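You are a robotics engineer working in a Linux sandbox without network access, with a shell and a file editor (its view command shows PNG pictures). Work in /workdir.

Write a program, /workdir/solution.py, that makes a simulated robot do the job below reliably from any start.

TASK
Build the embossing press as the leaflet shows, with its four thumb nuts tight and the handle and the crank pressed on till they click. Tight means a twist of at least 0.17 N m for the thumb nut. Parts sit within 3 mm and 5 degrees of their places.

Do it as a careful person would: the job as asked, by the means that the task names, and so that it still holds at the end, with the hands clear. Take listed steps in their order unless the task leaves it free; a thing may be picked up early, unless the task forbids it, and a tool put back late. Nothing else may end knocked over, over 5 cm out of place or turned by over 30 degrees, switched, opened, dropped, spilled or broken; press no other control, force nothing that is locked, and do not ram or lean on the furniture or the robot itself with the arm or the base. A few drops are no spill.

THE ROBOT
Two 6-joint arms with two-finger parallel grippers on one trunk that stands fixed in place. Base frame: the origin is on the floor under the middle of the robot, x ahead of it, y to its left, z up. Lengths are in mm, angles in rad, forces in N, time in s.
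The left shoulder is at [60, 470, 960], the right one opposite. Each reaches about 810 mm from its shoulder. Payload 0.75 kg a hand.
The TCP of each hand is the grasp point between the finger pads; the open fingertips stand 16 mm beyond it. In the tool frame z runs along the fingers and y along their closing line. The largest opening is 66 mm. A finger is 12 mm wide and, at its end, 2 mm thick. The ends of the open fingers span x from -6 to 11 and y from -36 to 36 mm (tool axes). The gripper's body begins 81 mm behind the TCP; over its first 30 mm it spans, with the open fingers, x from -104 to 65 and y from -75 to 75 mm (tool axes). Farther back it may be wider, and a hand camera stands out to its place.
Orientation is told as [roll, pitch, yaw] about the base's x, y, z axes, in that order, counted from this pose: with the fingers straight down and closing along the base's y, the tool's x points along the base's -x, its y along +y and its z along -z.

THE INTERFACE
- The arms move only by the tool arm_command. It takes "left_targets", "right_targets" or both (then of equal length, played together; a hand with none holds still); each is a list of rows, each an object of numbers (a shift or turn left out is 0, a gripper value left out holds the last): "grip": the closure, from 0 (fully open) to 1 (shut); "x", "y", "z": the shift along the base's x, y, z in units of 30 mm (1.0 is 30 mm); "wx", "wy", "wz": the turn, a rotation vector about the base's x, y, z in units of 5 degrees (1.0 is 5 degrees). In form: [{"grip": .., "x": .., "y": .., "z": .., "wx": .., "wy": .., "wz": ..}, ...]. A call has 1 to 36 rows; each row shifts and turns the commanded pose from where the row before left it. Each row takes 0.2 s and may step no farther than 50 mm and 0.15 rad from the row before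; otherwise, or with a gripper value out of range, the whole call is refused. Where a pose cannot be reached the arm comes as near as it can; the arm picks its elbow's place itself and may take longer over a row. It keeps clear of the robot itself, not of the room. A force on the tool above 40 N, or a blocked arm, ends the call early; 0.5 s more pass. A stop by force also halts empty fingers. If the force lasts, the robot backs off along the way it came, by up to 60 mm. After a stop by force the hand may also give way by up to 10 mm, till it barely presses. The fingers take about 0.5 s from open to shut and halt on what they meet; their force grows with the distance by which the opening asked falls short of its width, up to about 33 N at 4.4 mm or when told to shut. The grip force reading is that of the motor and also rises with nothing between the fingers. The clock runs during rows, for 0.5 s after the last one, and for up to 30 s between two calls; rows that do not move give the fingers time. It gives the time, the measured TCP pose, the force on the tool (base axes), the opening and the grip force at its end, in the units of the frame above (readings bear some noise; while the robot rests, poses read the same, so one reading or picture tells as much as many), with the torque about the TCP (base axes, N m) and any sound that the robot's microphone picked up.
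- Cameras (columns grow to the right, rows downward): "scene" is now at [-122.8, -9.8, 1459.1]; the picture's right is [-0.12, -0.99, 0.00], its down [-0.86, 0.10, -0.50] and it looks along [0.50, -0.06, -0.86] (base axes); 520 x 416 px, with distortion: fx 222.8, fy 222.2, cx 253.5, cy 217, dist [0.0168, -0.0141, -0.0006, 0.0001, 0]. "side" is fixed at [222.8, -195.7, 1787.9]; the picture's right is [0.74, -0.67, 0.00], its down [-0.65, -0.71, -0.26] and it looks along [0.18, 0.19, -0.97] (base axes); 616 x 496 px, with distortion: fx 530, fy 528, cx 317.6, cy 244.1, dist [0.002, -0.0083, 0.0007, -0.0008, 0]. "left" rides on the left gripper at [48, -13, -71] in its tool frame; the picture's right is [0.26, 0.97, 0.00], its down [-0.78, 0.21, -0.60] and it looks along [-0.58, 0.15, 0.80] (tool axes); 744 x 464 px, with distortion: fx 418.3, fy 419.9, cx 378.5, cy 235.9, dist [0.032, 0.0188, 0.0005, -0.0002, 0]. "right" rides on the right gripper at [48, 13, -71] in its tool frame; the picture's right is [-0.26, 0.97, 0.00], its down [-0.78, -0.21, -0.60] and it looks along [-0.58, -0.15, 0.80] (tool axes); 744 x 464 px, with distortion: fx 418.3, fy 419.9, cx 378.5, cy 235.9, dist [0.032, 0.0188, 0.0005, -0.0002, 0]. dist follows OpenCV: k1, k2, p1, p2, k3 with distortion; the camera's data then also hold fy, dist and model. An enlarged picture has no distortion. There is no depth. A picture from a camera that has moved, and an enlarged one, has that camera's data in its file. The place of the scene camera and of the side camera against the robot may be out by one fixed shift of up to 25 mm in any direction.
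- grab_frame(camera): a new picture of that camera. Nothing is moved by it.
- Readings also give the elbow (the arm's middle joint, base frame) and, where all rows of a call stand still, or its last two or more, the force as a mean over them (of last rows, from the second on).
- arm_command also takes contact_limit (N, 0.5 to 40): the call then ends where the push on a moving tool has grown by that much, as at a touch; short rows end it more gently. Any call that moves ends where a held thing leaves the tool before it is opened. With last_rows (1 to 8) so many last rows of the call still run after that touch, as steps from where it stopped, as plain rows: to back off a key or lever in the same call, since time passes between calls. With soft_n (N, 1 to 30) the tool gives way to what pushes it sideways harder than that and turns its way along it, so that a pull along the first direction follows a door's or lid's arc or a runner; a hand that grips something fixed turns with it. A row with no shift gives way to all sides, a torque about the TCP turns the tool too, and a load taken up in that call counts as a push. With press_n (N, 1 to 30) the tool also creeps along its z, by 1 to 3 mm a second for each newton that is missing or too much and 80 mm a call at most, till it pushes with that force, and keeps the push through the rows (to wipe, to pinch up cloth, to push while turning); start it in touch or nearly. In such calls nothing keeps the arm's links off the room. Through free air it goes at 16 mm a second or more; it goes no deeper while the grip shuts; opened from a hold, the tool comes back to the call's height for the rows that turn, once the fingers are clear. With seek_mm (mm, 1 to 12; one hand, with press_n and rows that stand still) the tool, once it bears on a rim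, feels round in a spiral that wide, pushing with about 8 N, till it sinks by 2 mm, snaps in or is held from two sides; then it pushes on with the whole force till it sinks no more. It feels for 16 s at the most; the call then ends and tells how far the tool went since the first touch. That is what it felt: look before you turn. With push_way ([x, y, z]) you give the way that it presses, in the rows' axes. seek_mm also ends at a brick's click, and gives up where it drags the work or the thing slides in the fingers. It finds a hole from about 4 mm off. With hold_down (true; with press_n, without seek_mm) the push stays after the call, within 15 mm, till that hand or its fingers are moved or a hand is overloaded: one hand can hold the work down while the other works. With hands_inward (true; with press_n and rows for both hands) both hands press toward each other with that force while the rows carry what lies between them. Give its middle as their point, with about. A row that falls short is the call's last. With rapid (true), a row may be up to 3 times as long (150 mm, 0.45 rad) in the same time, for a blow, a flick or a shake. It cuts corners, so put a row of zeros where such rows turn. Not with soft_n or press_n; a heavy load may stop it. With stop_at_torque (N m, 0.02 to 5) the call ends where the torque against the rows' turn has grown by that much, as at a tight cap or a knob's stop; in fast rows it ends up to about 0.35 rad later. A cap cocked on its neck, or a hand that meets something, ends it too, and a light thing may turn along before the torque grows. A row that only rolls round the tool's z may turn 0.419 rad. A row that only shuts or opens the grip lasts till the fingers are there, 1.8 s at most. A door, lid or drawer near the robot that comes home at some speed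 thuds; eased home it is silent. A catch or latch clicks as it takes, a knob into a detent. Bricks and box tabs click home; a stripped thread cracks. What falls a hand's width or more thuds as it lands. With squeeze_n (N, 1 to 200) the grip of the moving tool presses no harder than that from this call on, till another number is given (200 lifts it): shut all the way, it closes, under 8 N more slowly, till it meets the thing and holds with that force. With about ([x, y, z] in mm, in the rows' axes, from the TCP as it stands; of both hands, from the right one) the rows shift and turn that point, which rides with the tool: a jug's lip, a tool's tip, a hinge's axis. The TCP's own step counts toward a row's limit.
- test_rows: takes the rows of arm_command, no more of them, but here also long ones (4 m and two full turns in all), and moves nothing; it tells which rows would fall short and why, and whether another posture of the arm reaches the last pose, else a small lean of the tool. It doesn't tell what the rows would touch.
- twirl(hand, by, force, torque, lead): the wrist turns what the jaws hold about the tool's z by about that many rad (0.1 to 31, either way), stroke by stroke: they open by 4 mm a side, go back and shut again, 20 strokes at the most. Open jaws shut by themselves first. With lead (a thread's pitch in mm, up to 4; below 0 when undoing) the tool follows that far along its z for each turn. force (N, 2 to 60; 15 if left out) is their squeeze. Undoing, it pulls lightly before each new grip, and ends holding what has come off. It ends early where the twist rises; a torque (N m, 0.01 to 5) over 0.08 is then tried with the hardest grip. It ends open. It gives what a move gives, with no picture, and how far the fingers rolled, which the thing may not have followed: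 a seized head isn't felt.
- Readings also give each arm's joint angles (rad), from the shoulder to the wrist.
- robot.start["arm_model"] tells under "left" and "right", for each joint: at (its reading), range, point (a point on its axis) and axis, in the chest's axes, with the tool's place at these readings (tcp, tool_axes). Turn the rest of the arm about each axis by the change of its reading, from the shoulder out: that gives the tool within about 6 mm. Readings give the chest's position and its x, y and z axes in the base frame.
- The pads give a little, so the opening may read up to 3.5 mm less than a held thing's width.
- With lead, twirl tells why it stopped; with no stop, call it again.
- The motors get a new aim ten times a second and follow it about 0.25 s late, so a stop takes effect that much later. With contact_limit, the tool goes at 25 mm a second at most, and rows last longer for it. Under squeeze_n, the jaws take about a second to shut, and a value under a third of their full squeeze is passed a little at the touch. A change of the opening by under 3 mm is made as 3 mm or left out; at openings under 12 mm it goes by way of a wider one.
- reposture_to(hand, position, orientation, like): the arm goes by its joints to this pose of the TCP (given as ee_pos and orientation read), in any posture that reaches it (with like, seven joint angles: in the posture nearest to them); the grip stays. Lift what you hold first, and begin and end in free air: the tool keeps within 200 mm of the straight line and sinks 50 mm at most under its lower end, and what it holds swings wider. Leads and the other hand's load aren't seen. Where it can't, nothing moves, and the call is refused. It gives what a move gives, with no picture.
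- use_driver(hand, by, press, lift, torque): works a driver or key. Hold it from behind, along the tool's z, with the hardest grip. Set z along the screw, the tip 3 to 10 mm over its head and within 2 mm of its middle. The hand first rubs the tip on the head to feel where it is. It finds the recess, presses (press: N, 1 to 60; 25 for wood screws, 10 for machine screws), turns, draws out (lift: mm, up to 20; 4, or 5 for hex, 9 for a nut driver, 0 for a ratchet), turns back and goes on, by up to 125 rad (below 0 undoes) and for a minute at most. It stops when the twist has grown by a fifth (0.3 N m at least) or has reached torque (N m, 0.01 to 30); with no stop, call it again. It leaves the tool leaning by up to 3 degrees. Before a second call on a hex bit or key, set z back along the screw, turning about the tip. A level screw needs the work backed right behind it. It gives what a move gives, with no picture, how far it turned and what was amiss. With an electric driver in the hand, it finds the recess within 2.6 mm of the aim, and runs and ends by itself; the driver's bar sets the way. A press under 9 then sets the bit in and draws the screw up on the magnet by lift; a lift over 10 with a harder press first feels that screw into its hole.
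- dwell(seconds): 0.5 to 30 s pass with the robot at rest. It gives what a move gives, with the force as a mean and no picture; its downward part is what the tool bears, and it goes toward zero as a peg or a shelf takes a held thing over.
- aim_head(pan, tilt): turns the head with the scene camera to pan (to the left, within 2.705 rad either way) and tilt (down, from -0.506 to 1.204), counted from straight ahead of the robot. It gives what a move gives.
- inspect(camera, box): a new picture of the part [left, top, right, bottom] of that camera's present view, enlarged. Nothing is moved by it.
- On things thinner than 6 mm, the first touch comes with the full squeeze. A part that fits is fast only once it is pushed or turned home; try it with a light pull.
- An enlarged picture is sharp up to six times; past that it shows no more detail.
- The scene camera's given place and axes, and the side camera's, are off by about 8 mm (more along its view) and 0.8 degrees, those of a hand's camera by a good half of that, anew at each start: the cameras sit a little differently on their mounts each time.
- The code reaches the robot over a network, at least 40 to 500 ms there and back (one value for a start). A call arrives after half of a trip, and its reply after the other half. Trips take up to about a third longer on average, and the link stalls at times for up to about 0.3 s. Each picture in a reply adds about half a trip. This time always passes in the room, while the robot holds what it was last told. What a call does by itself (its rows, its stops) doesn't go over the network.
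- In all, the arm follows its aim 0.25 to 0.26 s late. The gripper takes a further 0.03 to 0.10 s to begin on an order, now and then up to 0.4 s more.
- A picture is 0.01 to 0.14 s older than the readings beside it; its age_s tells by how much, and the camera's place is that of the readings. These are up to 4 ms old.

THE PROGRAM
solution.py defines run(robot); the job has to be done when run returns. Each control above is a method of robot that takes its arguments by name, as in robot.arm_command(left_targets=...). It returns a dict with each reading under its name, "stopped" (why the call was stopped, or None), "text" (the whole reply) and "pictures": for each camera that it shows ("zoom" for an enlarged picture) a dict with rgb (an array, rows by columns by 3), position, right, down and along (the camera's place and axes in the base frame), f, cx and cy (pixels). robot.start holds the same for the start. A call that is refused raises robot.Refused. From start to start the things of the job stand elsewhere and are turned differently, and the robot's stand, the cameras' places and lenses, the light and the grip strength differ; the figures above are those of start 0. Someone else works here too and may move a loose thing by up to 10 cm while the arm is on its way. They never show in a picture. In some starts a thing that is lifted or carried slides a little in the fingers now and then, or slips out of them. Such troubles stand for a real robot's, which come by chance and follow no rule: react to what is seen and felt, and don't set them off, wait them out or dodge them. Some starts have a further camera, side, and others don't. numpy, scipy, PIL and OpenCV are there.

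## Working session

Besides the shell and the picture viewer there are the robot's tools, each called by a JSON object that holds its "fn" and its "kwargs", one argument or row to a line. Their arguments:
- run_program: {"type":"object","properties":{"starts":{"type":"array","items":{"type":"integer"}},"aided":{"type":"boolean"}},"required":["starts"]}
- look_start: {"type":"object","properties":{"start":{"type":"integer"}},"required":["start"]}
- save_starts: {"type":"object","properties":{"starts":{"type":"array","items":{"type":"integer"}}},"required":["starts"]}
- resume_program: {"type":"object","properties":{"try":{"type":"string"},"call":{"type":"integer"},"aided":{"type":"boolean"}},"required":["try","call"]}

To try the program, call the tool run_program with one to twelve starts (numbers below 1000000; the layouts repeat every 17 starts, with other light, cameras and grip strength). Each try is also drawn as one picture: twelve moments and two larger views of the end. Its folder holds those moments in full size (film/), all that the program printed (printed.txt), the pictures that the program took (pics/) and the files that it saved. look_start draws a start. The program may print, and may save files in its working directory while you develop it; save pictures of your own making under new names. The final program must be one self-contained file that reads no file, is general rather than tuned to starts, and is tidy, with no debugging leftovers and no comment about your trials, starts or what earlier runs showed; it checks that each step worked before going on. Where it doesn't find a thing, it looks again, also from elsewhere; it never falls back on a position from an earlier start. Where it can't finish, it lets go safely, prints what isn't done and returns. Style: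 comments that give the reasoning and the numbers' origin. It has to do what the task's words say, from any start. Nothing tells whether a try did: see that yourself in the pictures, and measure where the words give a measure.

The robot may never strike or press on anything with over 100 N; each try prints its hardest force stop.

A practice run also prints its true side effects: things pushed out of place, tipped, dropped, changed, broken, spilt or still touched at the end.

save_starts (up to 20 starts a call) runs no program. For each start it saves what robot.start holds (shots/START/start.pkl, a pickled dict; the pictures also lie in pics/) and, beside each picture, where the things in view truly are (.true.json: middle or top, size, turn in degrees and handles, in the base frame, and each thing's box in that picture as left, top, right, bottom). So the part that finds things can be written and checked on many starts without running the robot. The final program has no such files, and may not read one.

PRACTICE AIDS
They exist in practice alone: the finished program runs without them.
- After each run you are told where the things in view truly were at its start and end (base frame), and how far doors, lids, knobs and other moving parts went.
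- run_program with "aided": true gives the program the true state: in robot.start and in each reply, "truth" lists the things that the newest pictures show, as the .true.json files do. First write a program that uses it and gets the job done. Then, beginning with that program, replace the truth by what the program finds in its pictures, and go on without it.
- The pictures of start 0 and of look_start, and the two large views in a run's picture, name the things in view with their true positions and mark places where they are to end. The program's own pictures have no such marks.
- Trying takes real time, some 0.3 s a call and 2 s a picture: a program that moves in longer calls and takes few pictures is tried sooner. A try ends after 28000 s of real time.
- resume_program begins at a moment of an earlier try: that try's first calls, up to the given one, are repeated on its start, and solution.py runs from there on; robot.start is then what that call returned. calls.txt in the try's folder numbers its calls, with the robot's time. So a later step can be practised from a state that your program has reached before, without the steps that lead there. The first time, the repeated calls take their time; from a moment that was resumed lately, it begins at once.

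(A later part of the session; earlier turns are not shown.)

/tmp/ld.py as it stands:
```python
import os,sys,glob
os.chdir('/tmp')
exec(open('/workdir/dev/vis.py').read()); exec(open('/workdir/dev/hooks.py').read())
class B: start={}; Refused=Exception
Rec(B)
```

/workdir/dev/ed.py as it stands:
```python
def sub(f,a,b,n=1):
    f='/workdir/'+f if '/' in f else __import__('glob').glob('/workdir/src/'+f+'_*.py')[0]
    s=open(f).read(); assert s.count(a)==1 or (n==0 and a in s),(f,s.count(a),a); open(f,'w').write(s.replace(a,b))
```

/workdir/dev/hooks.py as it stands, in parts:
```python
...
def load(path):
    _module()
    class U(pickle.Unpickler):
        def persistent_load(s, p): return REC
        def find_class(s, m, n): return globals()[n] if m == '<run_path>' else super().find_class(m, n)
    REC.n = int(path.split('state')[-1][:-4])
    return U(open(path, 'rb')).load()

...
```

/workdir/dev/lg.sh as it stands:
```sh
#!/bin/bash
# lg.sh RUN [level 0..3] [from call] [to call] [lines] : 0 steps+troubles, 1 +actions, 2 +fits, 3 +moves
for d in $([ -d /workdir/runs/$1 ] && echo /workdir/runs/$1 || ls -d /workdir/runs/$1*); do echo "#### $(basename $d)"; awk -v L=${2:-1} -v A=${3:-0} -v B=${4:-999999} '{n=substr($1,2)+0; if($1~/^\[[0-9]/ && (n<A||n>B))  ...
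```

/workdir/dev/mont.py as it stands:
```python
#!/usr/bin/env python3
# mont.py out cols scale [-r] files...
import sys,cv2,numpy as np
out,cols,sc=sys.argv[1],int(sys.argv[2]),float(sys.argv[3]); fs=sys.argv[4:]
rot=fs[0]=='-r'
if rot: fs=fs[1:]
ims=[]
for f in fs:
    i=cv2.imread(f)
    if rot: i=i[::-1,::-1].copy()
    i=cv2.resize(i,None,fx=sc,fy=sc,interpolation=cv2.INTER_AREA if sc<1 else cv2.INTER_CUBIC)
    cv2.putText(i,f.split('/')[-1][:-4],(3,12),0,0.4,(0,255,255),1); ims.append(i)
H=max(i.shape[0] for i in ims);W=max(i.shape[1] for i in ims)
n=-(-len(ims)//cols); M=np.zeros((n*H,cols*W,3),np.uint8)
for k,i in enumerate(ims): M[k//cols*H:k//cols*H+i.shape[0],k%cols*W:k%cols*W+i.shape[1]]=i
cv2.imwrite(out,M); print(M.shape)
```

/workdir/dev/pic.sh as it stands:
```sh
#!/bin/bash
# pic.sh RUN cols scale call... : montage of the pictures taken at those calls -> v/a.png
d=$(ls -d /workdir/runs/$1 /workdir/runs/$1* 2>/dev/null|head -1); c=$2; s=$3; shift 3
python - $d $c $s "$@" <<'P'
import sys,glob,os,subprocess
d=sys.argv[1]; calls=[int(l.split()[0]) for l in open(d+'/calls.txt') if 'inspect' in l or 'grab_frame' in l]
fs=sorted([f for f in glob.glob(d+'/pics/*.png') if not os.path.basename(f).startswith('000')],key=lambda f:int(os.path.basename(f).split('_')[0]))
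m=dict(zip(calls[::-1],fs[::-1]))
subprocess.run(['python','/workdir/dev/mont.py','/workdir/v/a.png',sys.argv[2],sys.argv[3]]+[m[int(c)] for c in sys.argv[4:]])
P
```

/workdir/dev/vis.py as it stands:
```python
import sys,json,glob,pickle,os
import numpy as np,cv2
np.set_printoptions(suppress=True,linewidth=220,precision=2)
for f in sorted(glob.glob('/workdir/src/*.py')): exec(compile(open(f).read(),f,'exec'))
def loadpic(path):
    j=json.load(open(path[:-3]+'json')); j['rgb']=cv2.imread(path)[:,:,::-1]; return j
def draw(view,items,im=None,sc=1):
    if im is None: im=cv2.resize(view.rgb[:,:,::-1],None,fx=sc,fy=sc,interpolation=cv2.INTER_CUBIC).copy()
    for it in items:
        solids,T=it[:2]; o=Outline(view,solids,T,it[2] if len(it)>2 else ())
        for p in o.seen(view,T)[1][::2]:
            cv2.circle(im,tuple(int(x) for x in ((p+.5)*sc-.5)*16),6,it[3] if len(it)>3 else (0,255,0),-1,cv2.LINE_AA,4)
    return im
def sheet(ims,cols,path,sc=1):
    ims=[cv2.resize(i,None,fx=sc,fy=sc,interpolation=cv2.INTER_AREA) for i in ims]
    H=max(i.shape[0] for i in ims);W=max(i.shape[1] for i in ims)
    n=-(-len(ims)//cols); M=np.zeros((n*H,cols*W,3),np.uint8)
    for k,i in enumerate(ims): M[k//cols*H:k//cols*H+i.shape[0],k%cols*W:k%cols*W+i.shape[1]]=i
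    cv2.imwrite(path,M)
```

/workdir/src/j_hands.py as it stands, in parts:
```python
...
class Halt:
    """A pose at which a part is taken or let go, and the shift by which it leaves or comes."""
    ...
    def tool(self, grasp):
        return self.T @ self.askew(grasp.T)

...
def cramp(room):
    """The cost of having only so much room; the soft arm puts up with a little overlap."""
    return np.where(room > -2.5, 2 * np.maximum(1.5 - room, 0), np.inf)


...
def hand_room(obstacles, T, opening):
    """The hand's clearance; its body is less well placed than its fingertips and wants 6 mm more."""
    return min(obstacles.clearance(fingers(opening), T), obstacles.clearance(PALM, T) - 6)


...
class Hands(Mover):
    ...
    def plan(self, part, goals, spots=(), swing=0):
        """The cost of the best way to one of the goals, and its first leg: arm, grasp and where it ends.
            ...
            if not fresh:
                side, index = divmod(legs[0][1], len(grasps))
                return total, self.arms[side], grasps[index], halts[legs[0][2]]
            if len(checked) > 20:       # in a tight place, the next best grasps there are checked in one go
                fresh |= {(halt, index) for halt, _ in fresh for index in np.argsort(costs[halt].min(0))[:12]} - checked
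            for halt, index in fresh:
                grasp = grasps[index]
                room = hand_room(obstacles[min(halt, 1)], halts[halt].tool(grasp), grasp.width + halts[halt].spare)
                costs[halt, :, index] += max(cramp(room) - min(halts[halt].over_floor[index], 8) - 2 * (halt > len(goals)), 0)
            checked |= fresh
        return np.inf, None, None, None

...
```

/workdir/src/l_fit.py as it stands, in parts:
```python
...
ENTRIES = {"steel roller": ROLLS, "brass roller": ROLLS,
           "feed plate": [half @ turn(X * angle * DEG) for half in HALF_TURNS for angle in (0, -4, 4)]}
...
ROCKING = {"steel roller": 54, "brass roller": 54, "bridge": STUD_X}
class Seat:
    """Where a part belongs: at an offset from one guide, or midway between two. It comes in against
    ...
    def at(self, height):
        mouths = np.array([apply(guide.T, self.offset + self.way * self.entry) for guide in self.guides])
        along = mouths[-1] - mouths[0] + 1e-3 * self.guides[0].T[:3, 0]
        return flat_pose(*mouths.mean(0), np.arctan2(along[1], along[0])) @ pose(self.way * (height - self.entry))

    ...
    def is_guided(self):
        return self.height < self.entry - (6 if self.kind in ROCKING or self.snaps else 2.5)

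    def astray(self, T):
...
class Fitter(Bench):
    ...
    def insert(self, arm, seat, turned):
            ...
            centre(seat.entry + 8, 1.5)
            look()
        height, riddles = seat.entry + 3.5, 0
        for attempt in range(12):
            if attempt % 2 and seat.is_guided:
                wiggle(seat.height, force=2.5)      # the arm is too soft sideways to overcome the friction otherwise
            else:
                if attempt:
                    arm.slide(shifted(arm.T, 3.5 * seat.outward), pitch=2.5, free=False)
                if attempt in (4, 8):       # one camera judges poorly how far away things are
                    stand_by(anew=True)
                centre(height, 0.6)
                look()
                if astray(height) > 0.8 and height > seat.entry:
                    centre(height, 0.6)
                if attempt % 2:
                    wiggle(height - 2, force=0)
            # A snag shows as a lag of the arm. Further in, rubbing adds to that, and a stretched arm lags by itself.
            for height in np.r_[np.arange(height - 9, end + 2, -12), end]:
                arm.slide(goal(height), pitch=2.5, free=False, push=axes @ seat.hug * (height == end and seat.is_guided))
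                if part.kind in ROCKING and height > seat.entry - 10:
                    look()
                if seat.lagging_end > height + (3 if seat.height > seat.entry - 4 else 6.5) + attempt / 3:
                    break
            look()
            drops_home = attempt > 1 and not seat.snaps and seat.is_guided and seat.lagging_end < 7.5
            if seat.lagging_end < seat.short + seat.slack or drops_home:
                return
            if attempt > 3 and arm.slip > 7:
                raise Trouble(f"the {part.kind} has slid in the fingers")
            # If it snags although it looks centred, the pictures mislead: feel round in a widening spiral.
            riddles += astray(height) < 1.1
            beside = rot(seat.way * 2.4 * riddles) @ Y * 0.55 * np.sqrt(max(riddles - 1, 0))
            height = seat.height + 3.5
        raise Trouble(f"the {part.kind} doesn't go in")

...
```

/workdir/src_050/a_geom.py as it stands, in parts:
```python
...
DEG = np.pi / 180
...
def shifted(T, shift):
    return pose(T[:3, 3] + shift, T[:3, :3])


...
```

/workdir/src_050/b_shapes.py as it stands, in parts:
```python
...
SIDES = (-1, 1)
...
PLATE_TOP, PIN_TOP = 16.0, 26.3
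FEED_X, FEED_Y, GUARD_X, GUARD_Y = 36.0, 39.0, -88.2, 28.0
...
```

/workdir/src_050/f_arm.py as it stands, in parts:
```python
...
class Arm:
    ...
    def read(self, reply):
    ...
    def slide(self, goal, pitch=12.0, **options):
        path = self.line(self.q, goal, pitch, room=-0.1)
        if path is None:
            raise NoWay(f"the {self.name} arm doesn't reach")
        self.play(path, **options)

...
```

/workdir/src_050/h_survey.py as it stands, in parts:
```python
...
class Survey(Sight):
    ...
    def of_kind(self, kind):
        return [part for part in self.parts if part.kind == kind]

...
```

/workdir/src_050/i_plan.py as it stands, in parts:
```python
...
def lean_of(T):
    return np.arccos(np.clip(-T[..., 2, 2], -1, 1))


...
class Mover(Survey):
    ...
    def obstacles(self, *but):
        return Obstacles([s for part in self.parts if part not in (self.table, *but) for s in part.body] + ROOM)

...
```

```bash
cd /workdir && python - <<'E'
exec(open('dev/ed.py').read())
sub('l','''        return self.height < self.entry - (6 if self.kind in ROCKING or self.snaps else 2.5)
''','''        return self.height < self.entry - (6 if self.kind in ROCKING or self.snaps else 3.5) and not self.is_beside

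    @property
    def is_beside(self):
        return self.aside > 5
''')
sub('l','''arm.slide(shifted(arm.T, 3.5 * seat.outward), pitch=2.5, free=False)''','''arm.slide(shifted(arm.T, (height - seat.height) * seat.outward), pitch=2.5, free=False)''')
sub('l','''                if seat.lagging_end > height + (3 if seat.height > seat.entry - 4 else 6.5) + attempt / 3:
                    break
''','''                if seat.is_beside or seat.lagging_end > height + (6.5 if seat.is_guided else 3) + attempt / 3:
                    break
''')
sub('l','''            if seat.lagging_end < seat.short + seat.slack or drops_home:
''','''            if (seat.lagging_end < seat.short + seat.slack and not seat.is_beside) or drops_home:
''')
sub('l','''            height = seat.height + 3.5
''','''            height = max(seat.height, seat.entry * seat.is_beside) + 3.5
''')
E
dev/lg.sh 053_start1014 3 695 962 400 | grep "study\|insert\|take\|!!\|let_go" | cut -c1-110 | head -42
```

```text
[773 1364s] study True rel [0.9 -0.4 12.9] h 12.9 tilt 4.0 yaw 0.3 F[-1 2 -0] w43.5
[780 1374s] study True rel [-0 -1.7 10.1] h 10.1 tilt 4.0 yaw 0.4 F[-3 2 5] w43.5
[785 1388s] study True rel [1 -0.8 11.6] h 11.6 tilt 4.1 yaw 0.4 F[0 4 -3] w43.5
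[793 1395s] study True rel [1.1 -0.3 13.3] h 13.3 tilt 4.1 yaw 0.2 F[-3 -1 1] w43.5
[798 1400s] study True rel [-0.1 -1.2 11.3] h 11.3 tilt 3.7 yaw -0.1 F[-5 -5 3] w43.5
[807 1409s] study True rel [0.4 0.6 14.7] h 14.7 tilt 4.4 yaw 0.6 F[1 3 0] w43.5
[812 1417s] study True rel [-0.4 -1.3 10.1] h 10.1 tilt 4.1 yaw 0.1 F[-5 -3 5] w43.5
[821 1427s] study True rel [0 -0 13.2] h 13.2 tilt 4.4 yaw 0.4 F[0 7 0] w43.5
[829 1435s] study True rel [-0.2 -1.3 11.7] h 11.7 tilt 3.6 yaw 0.0 F[-5 -5 2] w43.5
[838 1443s] study True rel [-0.1 0.8 16] h 16.0 tilt 3.9 yaw 0.1 F[-2 -1 1] w43.5
[849 1458s] study True rel [-0.3 -1.4 9.5] h 9.5 tilt 4.5 yaw 0.6 F[-4 2 11] w43.5
[854 1472s] study True rel [0.6 -0.6 10.2] h 10.1 tilt 4.8 yaw 0.5 F[2 8 -2] w43.5
[862 1479s] study True rel [1.5 -0.4 11.6] h 11.6 tilt 4.2 yaw 0.4 F[1 10 -1] w43.5
[871 1488s] study True rel [0.4 -1.4 10.5] h 10.5 tilt 3.8 yaw 0.3 F[-5 -1 5] w43.5
[876 1492s] study True rel [0.5 0.4 14.6] h 14.6 tilt 3.9 yaw -0.1 F[-2 2 -2] w43.5
[881 1501s] study True rel [-0.9 -1 11.1] h 11.1 tilt 3.7 yaw -0.1 F[-7 -6 6] w43.5
[885 1505s] study True rel [0.7 1.3 15.8] h 15.8 tilt 4.1 yaw -0.1 F[4 10 -2] w43.5
[895 1516s] study True rel [-0.6 -1.3 9.9] h 9.9 tilt 4.3 yaw 0.5 F[-7 1 12] w43.5
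[900 1520s] study True rel [0.7 0.1 13.5] h 13.5 tilt 4.0 yaw -0.1 F[-2 0 -2] w43.5
[905 1529s] study True rel [-0.4 -1.2 9.9] h 9.9 tilt 4.2 yaw 0.3 F[-10 -10 10] w43.5
[905 1529s] !! the feed plate doesn't go in @ mount>insert
[915 1561s] let_go right F[-1 0 4] w43.5
[921 1568s] take feed plate10 left lean 55 sw 0 at [435.8 -139.3 786.4] room 2.1
[932 1609s] insert left lean 28
[936 1621s] study True rel [0.8 0.6 110.4] h 110.4 tilt 4.0 yaw 0.2 F[1 -1 2] w43.8
[944 1633s] study True rel [0.1 -1 17.2] h 17.2 tilt 3.7 yaw -0.0 F[1 0 -4] w43.8
[951 1640s] study True rel [-0.1 -1.2 12.5] h 12.5 tilt 3.8 yaw 0.3 F[-1 1 -2] w43.8
[955 1644s] study True rel [-0.3 -0.5 2.4] h 2.4 tilt 4.2 yaw -0.1 F[-2 1 1] w43.8
[955 1644s] let_go left F[-2 1 1] w43.8
[962 1652s] study True rel [-0.1 -0.7 -0.1] h -0.1 tilt 0.2 yaw -0.2 F[2 -2 -2] w65.8
[962 1652s] take feed plate9 right lean 15 sw 0 at [417.4 -282.1 759.1] room 10.6
```

```bash
cd /workdir && dev/lg.sh 053_start1014 3 695 772 400 | grep "study\|insert\|take\|!!\|let_go\|shut" | cut -c1-110 | head -12; dev/pic.sh 053_start1014 2 1 848 849
```

```text
[695 1230s] study True rel [-0 -0.2 -0.2] h -0.2 tilt 0.4 yaw -0.6 F[7 -5 -2] w66.0
[695 1230s] take feed plate10 right lean 39 sw 0 at [446.3 -483 760] room 14.9
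[702 1272s] shut want 44.0 F[7 -1 -1] w43.8 miss [-0.1 0.1 -0.4 0.2 -0.1 0.3]
[704 1274s] insert right lean 39
[710 1296s] study True rel [2 -2.7 111.5] h 111.5 tilt 3.4 yaw 0.0 F[-0 1 1] w43.8
[714 1302s] study True rel [1.1 -0.6 17.6] h 17.6 tilt 4.0 yaw 0.1 F[-0 -1 0] w43.8
[722 1311s] study True rel [0.9 -1.8 13.1] h 13.1 tilt 3.8 yaw 0.4 F[3 10 -1] w43.8
[731 1320s] study True rel [-0.3 -1.3 10.1] h 10.1 tilt 4.2 yaw 0.2 F[-4 -3 8] w43.5
[740 1328s] study True rel [-1.4 0.7 16.9] h 16.9 tilt 3.5 yaw -0.6 F[-1 2 0] w43.8
[748 1339s] study True rel [-0 -1.6 9.7] h 9.7 tilt 4.5 yaw 0.4 F[-3 2 10] w43.5
[757 1348s] study True rel [1.8 -1.2 11.8] h 11.8 tilt 3.6 yaw -0.1 F[-0 3 -1] w43.5
[764 1355s] study True rel [0 -1.7 10] h 10.0 tilt 4.0 yaw 0.2 F[-4 -5 4] w43.5
(462, 1488, 3)
```

View /workdir/v/a.png

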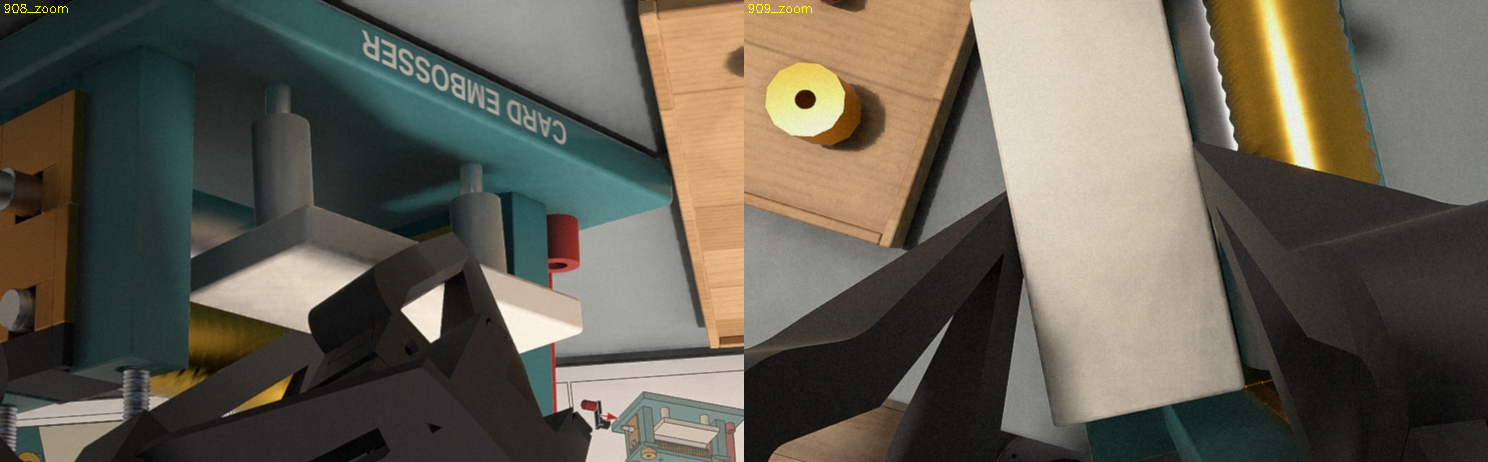

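```bash
cd /workdir && cat > /tmp/p1.py <<'E'
exec(open('/tmp/ld.py').read())
j=load('/workdir/runs/053_start1014/state695.pkl'); j.setbacks=0
for b in SIDES:
  seat=Seat('feed plate',[j.base],(0,b*FEED_Y,PLATE_TOP),PIN_TOP-PLATE_TOP,short=2)
  likes=ENTRIES['feed plate']
  goals=[Halt(seat.at(seat.short)@like,seat.outward*(seat.hover-seat.short),spare=2) for like in likes]
  for p in j.of_kind('feed plate'):
    for spots in ((),j.spots(p)):
      c,arm,g,h=j.plan(p,goals,spots)
      if arm: print(b,p.middle,round(c,1),arm.name,g.width,round(g.cost,1),h in goals,round(hand_room(j.obstacles(p),h.tool(g),g.width+h.spare),1),round(lean_of(h.tool(g))/DEG))
print(PIN_TOP-PLATE_TOP)
E
python /tmp/p1.py
```

```text
-1 [ 417.9 -281.3  759.1] 24.1 right 44 2.8 True -2.1 40
-1 [ 417.9 -281.3  759.1] 24.1 right 44 2.8 True -2.1 40
-1 [ 446.3 -483.   760. ] 24.0 right 44 2.8 True -2.1 40
-1 [ 446.3 -483.   760. ] 24.0 right 44 2.8 True -2.1 40
1 [ 417.9 -281.3  759.1] 14.2 right 44.7 0.0 True 1.8 19
1 [ 417.9 -281.3  759.1] 14.2 right 44.7 0.0 True 1.8 19
1 [ 446.3 -483.   760. ] 14.2 right 44.7 0.0 True 1.8 19
1 [ 446.3 -483.   760. ] 14.2 right 44.7 0.0 True 1.8 19
10.3
```

```bash
cd /workdir && python - <<'E'
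exec(open('dev/ed.py').read())
sub('j','''                costs[halt, :, index] += max(cramp(room) - min(halts[halt].over_floor[index], 8) - 2 * (halt > len(goals)), 0)
''','''                cost = max(cramp(room) - min(halts[halt].over_floor[index], 8) - 2 * (halt > len(goals)), 0)
                # A finger that bears on the press keeps the part from going home.
                costs[halt, :, index] += cost + 15 * max(-0.7 - room, 0) * (0 < halt <= len(goals))
''')
E
grep -H '!! .*\(left the tool\|left them\)' runs/04[3-9]_*/log.txt runs/05*/log.txt | grep -v screw_down | sed 's/runs.//; s/.log.txt//; s/stopped in //; s/the held thing //; s/>send>call//; s/>play//; s/>follow>keep_to//' | cut -c1-130
```

```text
043_start3:[581 912s] !! TROUBLE row 5 (left hand): left the tool; the commanded pose is now the measured one @ mount>insert>trave
045_start0:[121 240s] !! TROUBLE row 4 (right hand): left the tool; the commanded pose is now the measured one @ set_base>drag
045_start7:[68 134s] !! TROUBLE row 6 (left hand): left the tool; the commanded pose is now the measured one @ set_base>drag
046_start17:[107 261s] !! TROUBLE row 7 (right hand): left the tool; the commanded pose is now the measured one @ set_base>drag
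046_start31:[639 1134s] !! TROUBLE row 4 (right hand): left the tool; the commanded pose is now the measured one @ mount>insert>tr
046_start33:[213 359s] !! TROUBLE row 4 (left hand): left the tool; the commanded pose is now the measured one @ mount>insert>trav
047_start34:[110 230s] !! TROUBLE row 7 (right hand): left the tool; the commanded pose is now the measured one @ set_base>drag
048_start24:[1095 1654s] !! TROUBLE row 7 (left hand): left the tool; the commanded pose is now the measured one @ mount>fetch>tak
048_start25:[651 943s] !! TROUBLE row 8 (right hand): left the tool; the commanded pose is now the measured one @ mount>insert>tra
048_start27:[114 219s] !! TROUBLE row 5 (left hand): left the tool; the commanded pose is now the measured one @ set_base>drag
048_start34:[107 230s] !! TROUBLE row 7 (right hand): left the tool; the commanded pose is now the measured one @ set_base>drag
048_start34:[129 271s] !! TROUBLE row 5 (right hand): left the tool; the commanded pose is now the measured one @ set_base>drag
048_start36:[335 581s] !! TROUBLE row 5 (right hand): left the tool; the commanded pose is now the measured one @ mount>fetch>take
053_start64:[492 758s] !! TROUBLE row 7 (left hand): left the tool; the commanded pose is now the measured one @ mount>fetch>take>
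053_start64:[692 1050s] !! TROUBLE row 8 (right hand): left the tool; the commanded pose is now the measured one @ mount>insert>tr
```

```bash
cd /workdir && ls && wc -l src/*.py
```

```text
dev
pics
runs
shots
solution.py
src
src_045
src_046
src_047
src_050
start0
v
   233 src/a_geom.py
   133 src/b_shapes.py
   330 src/c_vision.py
    72 src/d_chain.py
   115 src/e_belief.py
   229 src/f_arm.py
   124 src/g_sight.py
   130 src/h_survey.py
   317 src/i_plan.py
   391 src/j_hands.py
   143 src/k_base.py
   233 src/l_fit.py
   210 src/m_job.py
  2660 total
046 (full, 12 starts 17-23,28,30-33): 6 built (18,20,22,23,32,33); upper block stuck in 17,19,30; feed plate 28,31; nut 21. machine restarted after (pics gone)
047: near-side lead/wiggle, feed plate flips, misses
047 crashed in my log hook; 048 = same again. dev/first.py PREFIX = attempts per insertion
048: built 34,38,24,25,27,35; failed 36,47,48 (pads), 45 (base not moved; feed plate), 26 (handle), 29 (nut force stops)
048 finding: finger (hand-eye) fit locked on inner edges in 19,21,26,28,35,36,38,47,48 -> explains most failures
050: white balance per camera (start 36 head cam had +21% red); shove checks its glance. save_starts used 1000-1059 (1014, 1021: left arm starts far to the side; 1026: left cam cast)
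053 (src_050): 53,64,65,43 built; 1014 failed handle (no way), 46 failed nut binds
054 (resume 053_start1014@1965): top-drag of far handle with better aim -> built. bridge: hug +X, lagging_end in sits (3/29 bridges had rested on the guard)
```

```bash
cd /workdir && (OMP_NUM_THREADS=1 timeout 560 python dev/mock.py 1 2 3 4 5 6 7 8 > /tmp/m1.txt 2>&1 & OMP_NUM_THREADS=1 timeout 560 python dev/mock.py 9 10 11 12 13 14 15 16 17 > /tmp/m2.txt 2>&1; wait); cat /tmp/m1.txt /tmp/m2.txt | cut -c1-200 | head -60
```

```text
## 1 40s cpu 1646s sim blo:L15>[415. 360.] bas:R15 bas:R30 AT [465. -71.] -130 fra:L22>22 fra:L30>30 blo:L30>30 blo:L38>38 ste:R20>0 blo:L23>22 blo:L38>38 bra:R0>0 pad:L22>22(-0.7) pad:L38>38(0.8) gua
## 2 35s cpu 1506s sim bas:R15 AT [390. -57.] -127 fra:L8>7 fra:L15>15 blo:L15>15 blo:L22>23 ste:R0>0 blo:L7>7 blo:L23>22 bra:R0>0 pad:L7>7(-0.3) pad:L23>23 gua:L9>9 fee:R13>17(0.3) fee:R14>17(0.3) br
## 3 41s cpu 1573s sim blo:L8>[490. 150.] bas:R15 bas:R0 AT [386. -16.] -123 fra:L0>0 fra:L7>7 blo:L15>15 blo:L15>15 ste:R0>0 blo:L0>0 blo:L15>15 bra:R0>0 pad:L0>0(-0.2) pad:L16>16 gua:L0>0 fee:R13>17
## 4 37s cpu 1545s sim blo:L0>[325. 360.] nut:L11(0.1)>[400. 375.] bas:R0 bas:R15 AT [391. -74.] -129 fra:L7>7 fra:L22>22 blo:L15>15 blo:L30>30 ste:R0>0 blo:L15>15 blo:L30>30 bra:R0>0 pad:L15>15(-0.4)
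## 5 63s cpu 1571s sim blo:L0>[295. 165.] bas:L0 bas:R15 AT [366.  -2.] -117 fra:L0>0 fra:L0>0 blo:L7>8 blo:L15>15 ste:R1>0 blo:L0>0 blo:L7>8 LACK8 bra:R0>0 pad:L0>0(-0.2) pad:L7>7(1.0) LACK12 gua:L0>
## 6 41s cpu 1541s sim blo:L0>[355. 420.] bas:R0 bas:R30 AT [398. -17.] -125 fra:L0>0 fra:L8>7 blo:L15>15 blo:L15>15 ste:R20>0 blo:L7>8 blo:L15>15 bra:R0>0 pad:L0>0(-0.2) pad:L16>16 gua:L9>9 fee:R13>1
## 7 41s cpu 1580s sim bas:R45 bas:R15 bas:R15 AT [427. -18.] -121 fra:L0>0 fra:L15>15 blo:L15>15 blo:L23>22 ste:R20(0.6)>0 blo:L8>7 blo:L15>15 bra:R7>7 pad:L7>7(-0.3) pad:L23>23 gua:L9>9 fee:R13>17(0
## 8 40s cpu 1605s sim blo:L0>[325. 390.] han:L22>[405. 409.] bas:R0 bas:R30 AT [387. -44.] -121 fra:L0>0 fra:L15>15 blo:L7>8 blo:L22>23 ste:R0>0 blo:L7>8 blo:L23>23 bra:R0>0 pad:L0>0(-0.2) pad:L23>23
## 9 40s cpu 1568s sim blo:L8>[310. 330.] bas:R0 bas:R0 AT [ 406. -109.] -136 fra:L23>22 fra:L30>30 blo:L30>30 blo:L37>38 ste:R1>0 blo:L22>22 blo:L38>38 bra:R0>0 pad:L22>22(-0.6) pad:L38>38(0.8) gua:L
## 10 40s cpu 1587s sim bas:R0 bas:L30 bas:L0 AT [379. -13.] -129 fra:L0>0 fra:L0>0 blo:L15>15 blo:L15>15 ste:R0>0 blo:L0>0 blo:L7>8 bra:R0>0 pad:L0>0(-0.2) pad:L7>7(1.0) gua:L0>0 fee:R14>19(0.4) fee:
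## 11 39s cpu 1691s sim bas:L15 bas:R30 AT [471. -14.] -138 fra:L15>15 fra:L15>15 blo:L22>23 blo:L22>22 ste:R21>7(0.2) blo:L22>22 blo:L23>23 bra:R18>18 pad:L15>15(-0.4) pad:L23>23 gua:L30>30(-1.4) fee
## 12 42s cpu 1528s sim bas:R0 bas:R30 AT [374.  -6.] -127 fra:L0>0 fra:L0>0 blo:L15>15 blo:L15>15 ste:R0>0 blo:L0>0 blo:L7>8 bra:R0>0 pad:L0>0(-0.3) pad:L6>7(1.0) LACK10 gua:L0>0 fee:R14>19(0.4) fee:
## 13 35s cpu 1493s sim bas:R15 AT [410. -96.] -136 fra:L15>15 fra:L23>22 blo:L22>22 blo:L37>38 ste:R1>0 blo:L22>22 blo:L30>30 bra:R0>0 pad:L22>23(-0.6) pad:L30>30(0.9) gua:L7>[325.  15.] gua:R8>7 fee
## 14 43s cpu 1554s sim blo:L8>[460. 150.] bas:R0 bas:R30 AT [371. -22.] -119 fra:L0>0 fra:L7>8 blo:L7>8 blo:L15>15 ste:R0>0 blo:L0>0 blo:L15>15 LACK12 bra:R0>0 pad:L0>0(-0.2) pad:L16>16 gua:L0>0 fee:
## 15 44s cpu 1563s sim bas:R15 bas:R30 bas:R0 AT [366.  -9.] -123 fra:L0>0 fra:L0>0 LACK41 blo:L15>15 blo:L15>15 ste:R0>0 blo:L0>0 blo:L8>8 bra:R0>0 pad:L0>0(-0.2) pad:L7>7 LACK12 gua:L1>0 fee:R11>17
## 16 37s cpu 1563s sim bas:R0 bas:R15 bas:R0 AT [ 410. -118.] -131 fra:L23>22 fra:L30>30 blo:L30>30 blo:L45>45 ste:R0>0 blo:L23>22 blo:L38>38 bra:R0>0 pad:L22>22(-0.5) pad:L37>38(-0.3) gua:L16>[325. 
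## 17 44s cpu 1602s sim blo:L0>[370. 435.] bas:R15 bas:R15 AT [422.  -8.] -123 fra:L0>0 fra:L15>15 blo:L15>15 blo:L15>15 ste:R20>0 blo:L7>8 blo:L15>15 bra:R7>7 pad:L7>7(-0.3) pad:L16>16 gua:L9>9 fee:R
```

```bash
cd /workdir && cat /tmp/m1.txt /tmp/m2.txt | sed 's/.*\(## [0-9]*\).* gua/\1 gua/' | cut -c1-330
```

```text
## 1 gua:L30>30(-1.4) fee:R13>17(0.3) fee:R15>19(0.5) bri:R0>0 nut:L37>38 turn:R24/112 nut:L30>30 turn:R1/330 nut:L15>15 turn:R24/112 nut:L31(-0.1)>[400.  45.] nut:R15>15 turn:R1/330 cra:L52>[376.  45.] cra:R44>22 press:L25 press:R65 REPOSTURE han:L41(-1.9)>[490. 123.] han:L23>68 REPOSTURE REPOSTURE press:R0
## 2 gua:L9>9 fee:R13>17(0.3) fee:R14>17(0.3) bri:R0>0 nut:L15>15 turn:R8/150 nut:L15>15 turn:R1/330 nut:L0>0 turn:L1/338 nut:L30>30 turn:R1/330 cra:L53>[382. 120.] cra:R44>23 press:L10 press:R64 REPOSTURE han:L36>[327. 198.] han:L30>60 REPOSTURE press:R0
## 3 gua:L0>0 fee:R13>17(0.3) fee:R14>17(0.3) bri:R0>0 nut:L7>8 turn:L1/338 nut:L7>8 turn:R1/338 nut:L0>0 turn:L1/330 nut:L15>15 turn:R1/330 cra:L52>[301. 105.] cra:R22>46 REPOSTURE press:L0 press:R61 han:L30>[415. 168.] han:L23>68 REPOSTURE REPOSTURE press:R0
## 4 gua:L12>12 fee:R14>19(0.4) fee:R14 LACK7 LACK7>19(0.4) bri:R0>0 nut:L22>23 turn:R1/330 nut:L15>15 turn:R1/330 nut:L7>8 turn:R1/330 nut:L30>30 turn:R1/330 cra:L53>[322.  90.] cra:R22>45 REPOSTURE press:L15 press:R64 han:L28(-1.7) sw30>[352. 128.] han:L23>67 REPOSTURE REPOSTURE press:R0
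## 5 gua:L0>0 fee:R13>17(0.2) fee:R16>23(0.3) bri:R0>0 nut:L0>0 turn:L1/338 nut:L0>0 turn:L1/338 nut:L0>0 turn:L1/330 nut:L14>15 turn:R1/330 cra:L48(-1.9) REPOSTURE>[298. 201.] REPOSTURE cra:L1>[306. 157.] cra:R37>31 press:L0 press:R56 REPOSTURE han:L23>68 REPOSTURE REPOSTURE press:L0 REPOSTURE
## 6 gua:L9>9 fee:R13>17(0.2) fee:R13>17(0.3) bri:R0>0 nut:L7>8 turn:L8/135 nut:L7>8 turn:R1/338 nut:L0>0 turn:L1/338 nut:L18(-2.4)>22 turn:R1/330 cra:L52>[373. 159.] REPOSTURE cra:R44(-0.7)>23 REPOSTURE press:L0 press:R61 REPOSTURE han:L22>22 REPOSTURE press:R0
## 7 gua:L9>9 fee:R13>17(0.3) fee:R20>23(0.3) bri:R7>7 nut:L15>15 turn:L16/128 nut:L15>15 turn:R1/330 nut:L0>0 turn:L1/330 nut:L22>23 turn:R1/330 cra:L52>[322.  30.] cra:R14>53 REPOSTURE press:L5 press:R60 han:L42>[372. 177.] han:L23>67 REPOSTURE REPOSTURE press:L10 REPOSTURE
## 8 gua:L7>7 fee:R13>17(0.2) fee:R15>19(0.4) bri:R0>0 nut:L6>7 turn:R16/142 nut:L15>15 turn:R1/330 nut:L0>0 turn:L1/338 nut:L22>23 turn:R1/330 cra:L52>[382. 135.] cra:R52>18 press:L5 press:R61 REPOSTURE han:L23>67 REPOSTURE press:R0
## 9 gua:R8>7 fee:R15>19(0.4) fee:R13>19(0.4) bri:R0>0 nut:R11>7 turn:R1/338 nut:L30>30 turn:R1/330 nut:L15>15 turn:R1/330 nut:L37>38 turn:R1/330 cra:L53>[382.  60.] cra:R22>45 REPOSTURE press:L25 press:R60 han:L33(0.0)>[355.  72.] han:R23 REPOSTURE>68 press:R0
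## 10 gua:L0>0 fee:R14>19(0.4) fee:R14>17(0.3) bri:R0>0 nut:L4>8 turn:L1/330 nut:L0>0 turn:R1/338 nut:L0>0 turn:L1/330 nut:L9(0.1)>15 turn:R1/338 cra:L53>[322. 150.] cra:R44>25 press:L0 press:R60 REPOSTURE han:L17>[388. 187.] han:L23>67 REPOSTURE REPOSTURE press:R0
## 11 gua:L30>30(-1.4) fee:R16>23(0.3) fee:R14>19(-0.5) bri:R15>15 nut:L22>23 turn:L24/60 nut:L15>15 turn:R1/330 nut:L7>8 turn:L16/135 nut:L30>30 turn:R1/330 cra:L52>[382.  75.] cra:R44>23 press:L15 press:R60 REPOSTURE !!there is no way to take the handle refind refind !!there is no way to take the handle FAILED
## 12 gua:L0>0 fee:R14>19(0.4) fee:R13>17(0.3) bri:R0>0 nut:L0>0 turn:L1/330 nut:L0>0 turn:R1/338 nut:L0>0 turn:L1/330 nut:L5>15 turn:R1/338 cra:L52>[322. 150.] cra:R37>30 press:L0 press:R60 REPOSTURE han:L12>7 REPOSTURE press:R0
## 13 gua:R8>7 fee:R14>19(0.5) fee:R15>19(0.5) bri:R0>0 nut:L30>30 turn:R1/338 nut:L22>23 turn:R1/338 nut:L15>15 turn:R1/330 nut:R13(-1.2)>23 turn:R1/338 cra:L52>[367.  60.] cra:R22>45 REPOSTURE press:L25 press:R56 han:L38>53(-0.2) REPOSTURE press:R0
## 14 gua:L0>0 fee:R13>17(0.2) fee:R14>17(0.4) bri:R0>0 nut:L0>0 turn:L1/338 nut:L6>7 turn:R1/330 nut:L0>0 turn:L1/338 nut:L15>15 turn:R1/330 cra:L53(0.0)>[352. 165.] cra:R44(0.6)>23 press:L0 press:R56 REPOSTURE han:L13(-1.4)>[338. 177.] han:L23>68 REPOSTURE REPOSTURE press:R0
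## 15 gua:L1>0 fee:R11>17(0.3) fee:R13>17(0.3) bri:R0>0 nut:L0>0 turn:L1/330 nut:L0>0 turn:L1/338 nut:L0>0 turn:L1/330 nut:L13>15 turn:R1/330 cra:L53(0.0)>[523.   9.] cra:R44>25 press:L0 press:R60 REPOSTURE han:L21>53(-0.1) REPOSTURE press:L0
## 16 gua:R8>7 fee:R13>19(0.5) fee:R13>19(0.4) bri:R0>0 nut:R18>15 turn:R1/330 nut:R23>22 turn:R1/338 nut:L22>23 turn:R1/338 nut:L45>45 turn:R1/338 cra:L52>[382.  60.] cra:R52>16 press:L30 press:R61 REPOSTURE han:L48(-2.1)>[428.  87.] han:L23>68 REPOSTURE REPOSTURE press:R0
## 17 gua:L9>9 fee:R15>19(-0.5) fee:R16>19(0.4) bri:R7>7 nut:L7>8 turn:L16/142 nut:L7>8 turn:R1/330 nut:L0>0 turn:L1/338 nut:L8(-1.2)>30 turn:R1/338 cra:L52>[373. 159.] REPOSTURE cra:R52>18 REPOSTURE press:L5 press:R65 REPOSTURE han:L26(-0.8)>[398. 198.] han:L23>67 REPOSTURE REPOSTURE press:L5 REPOSTURE
```

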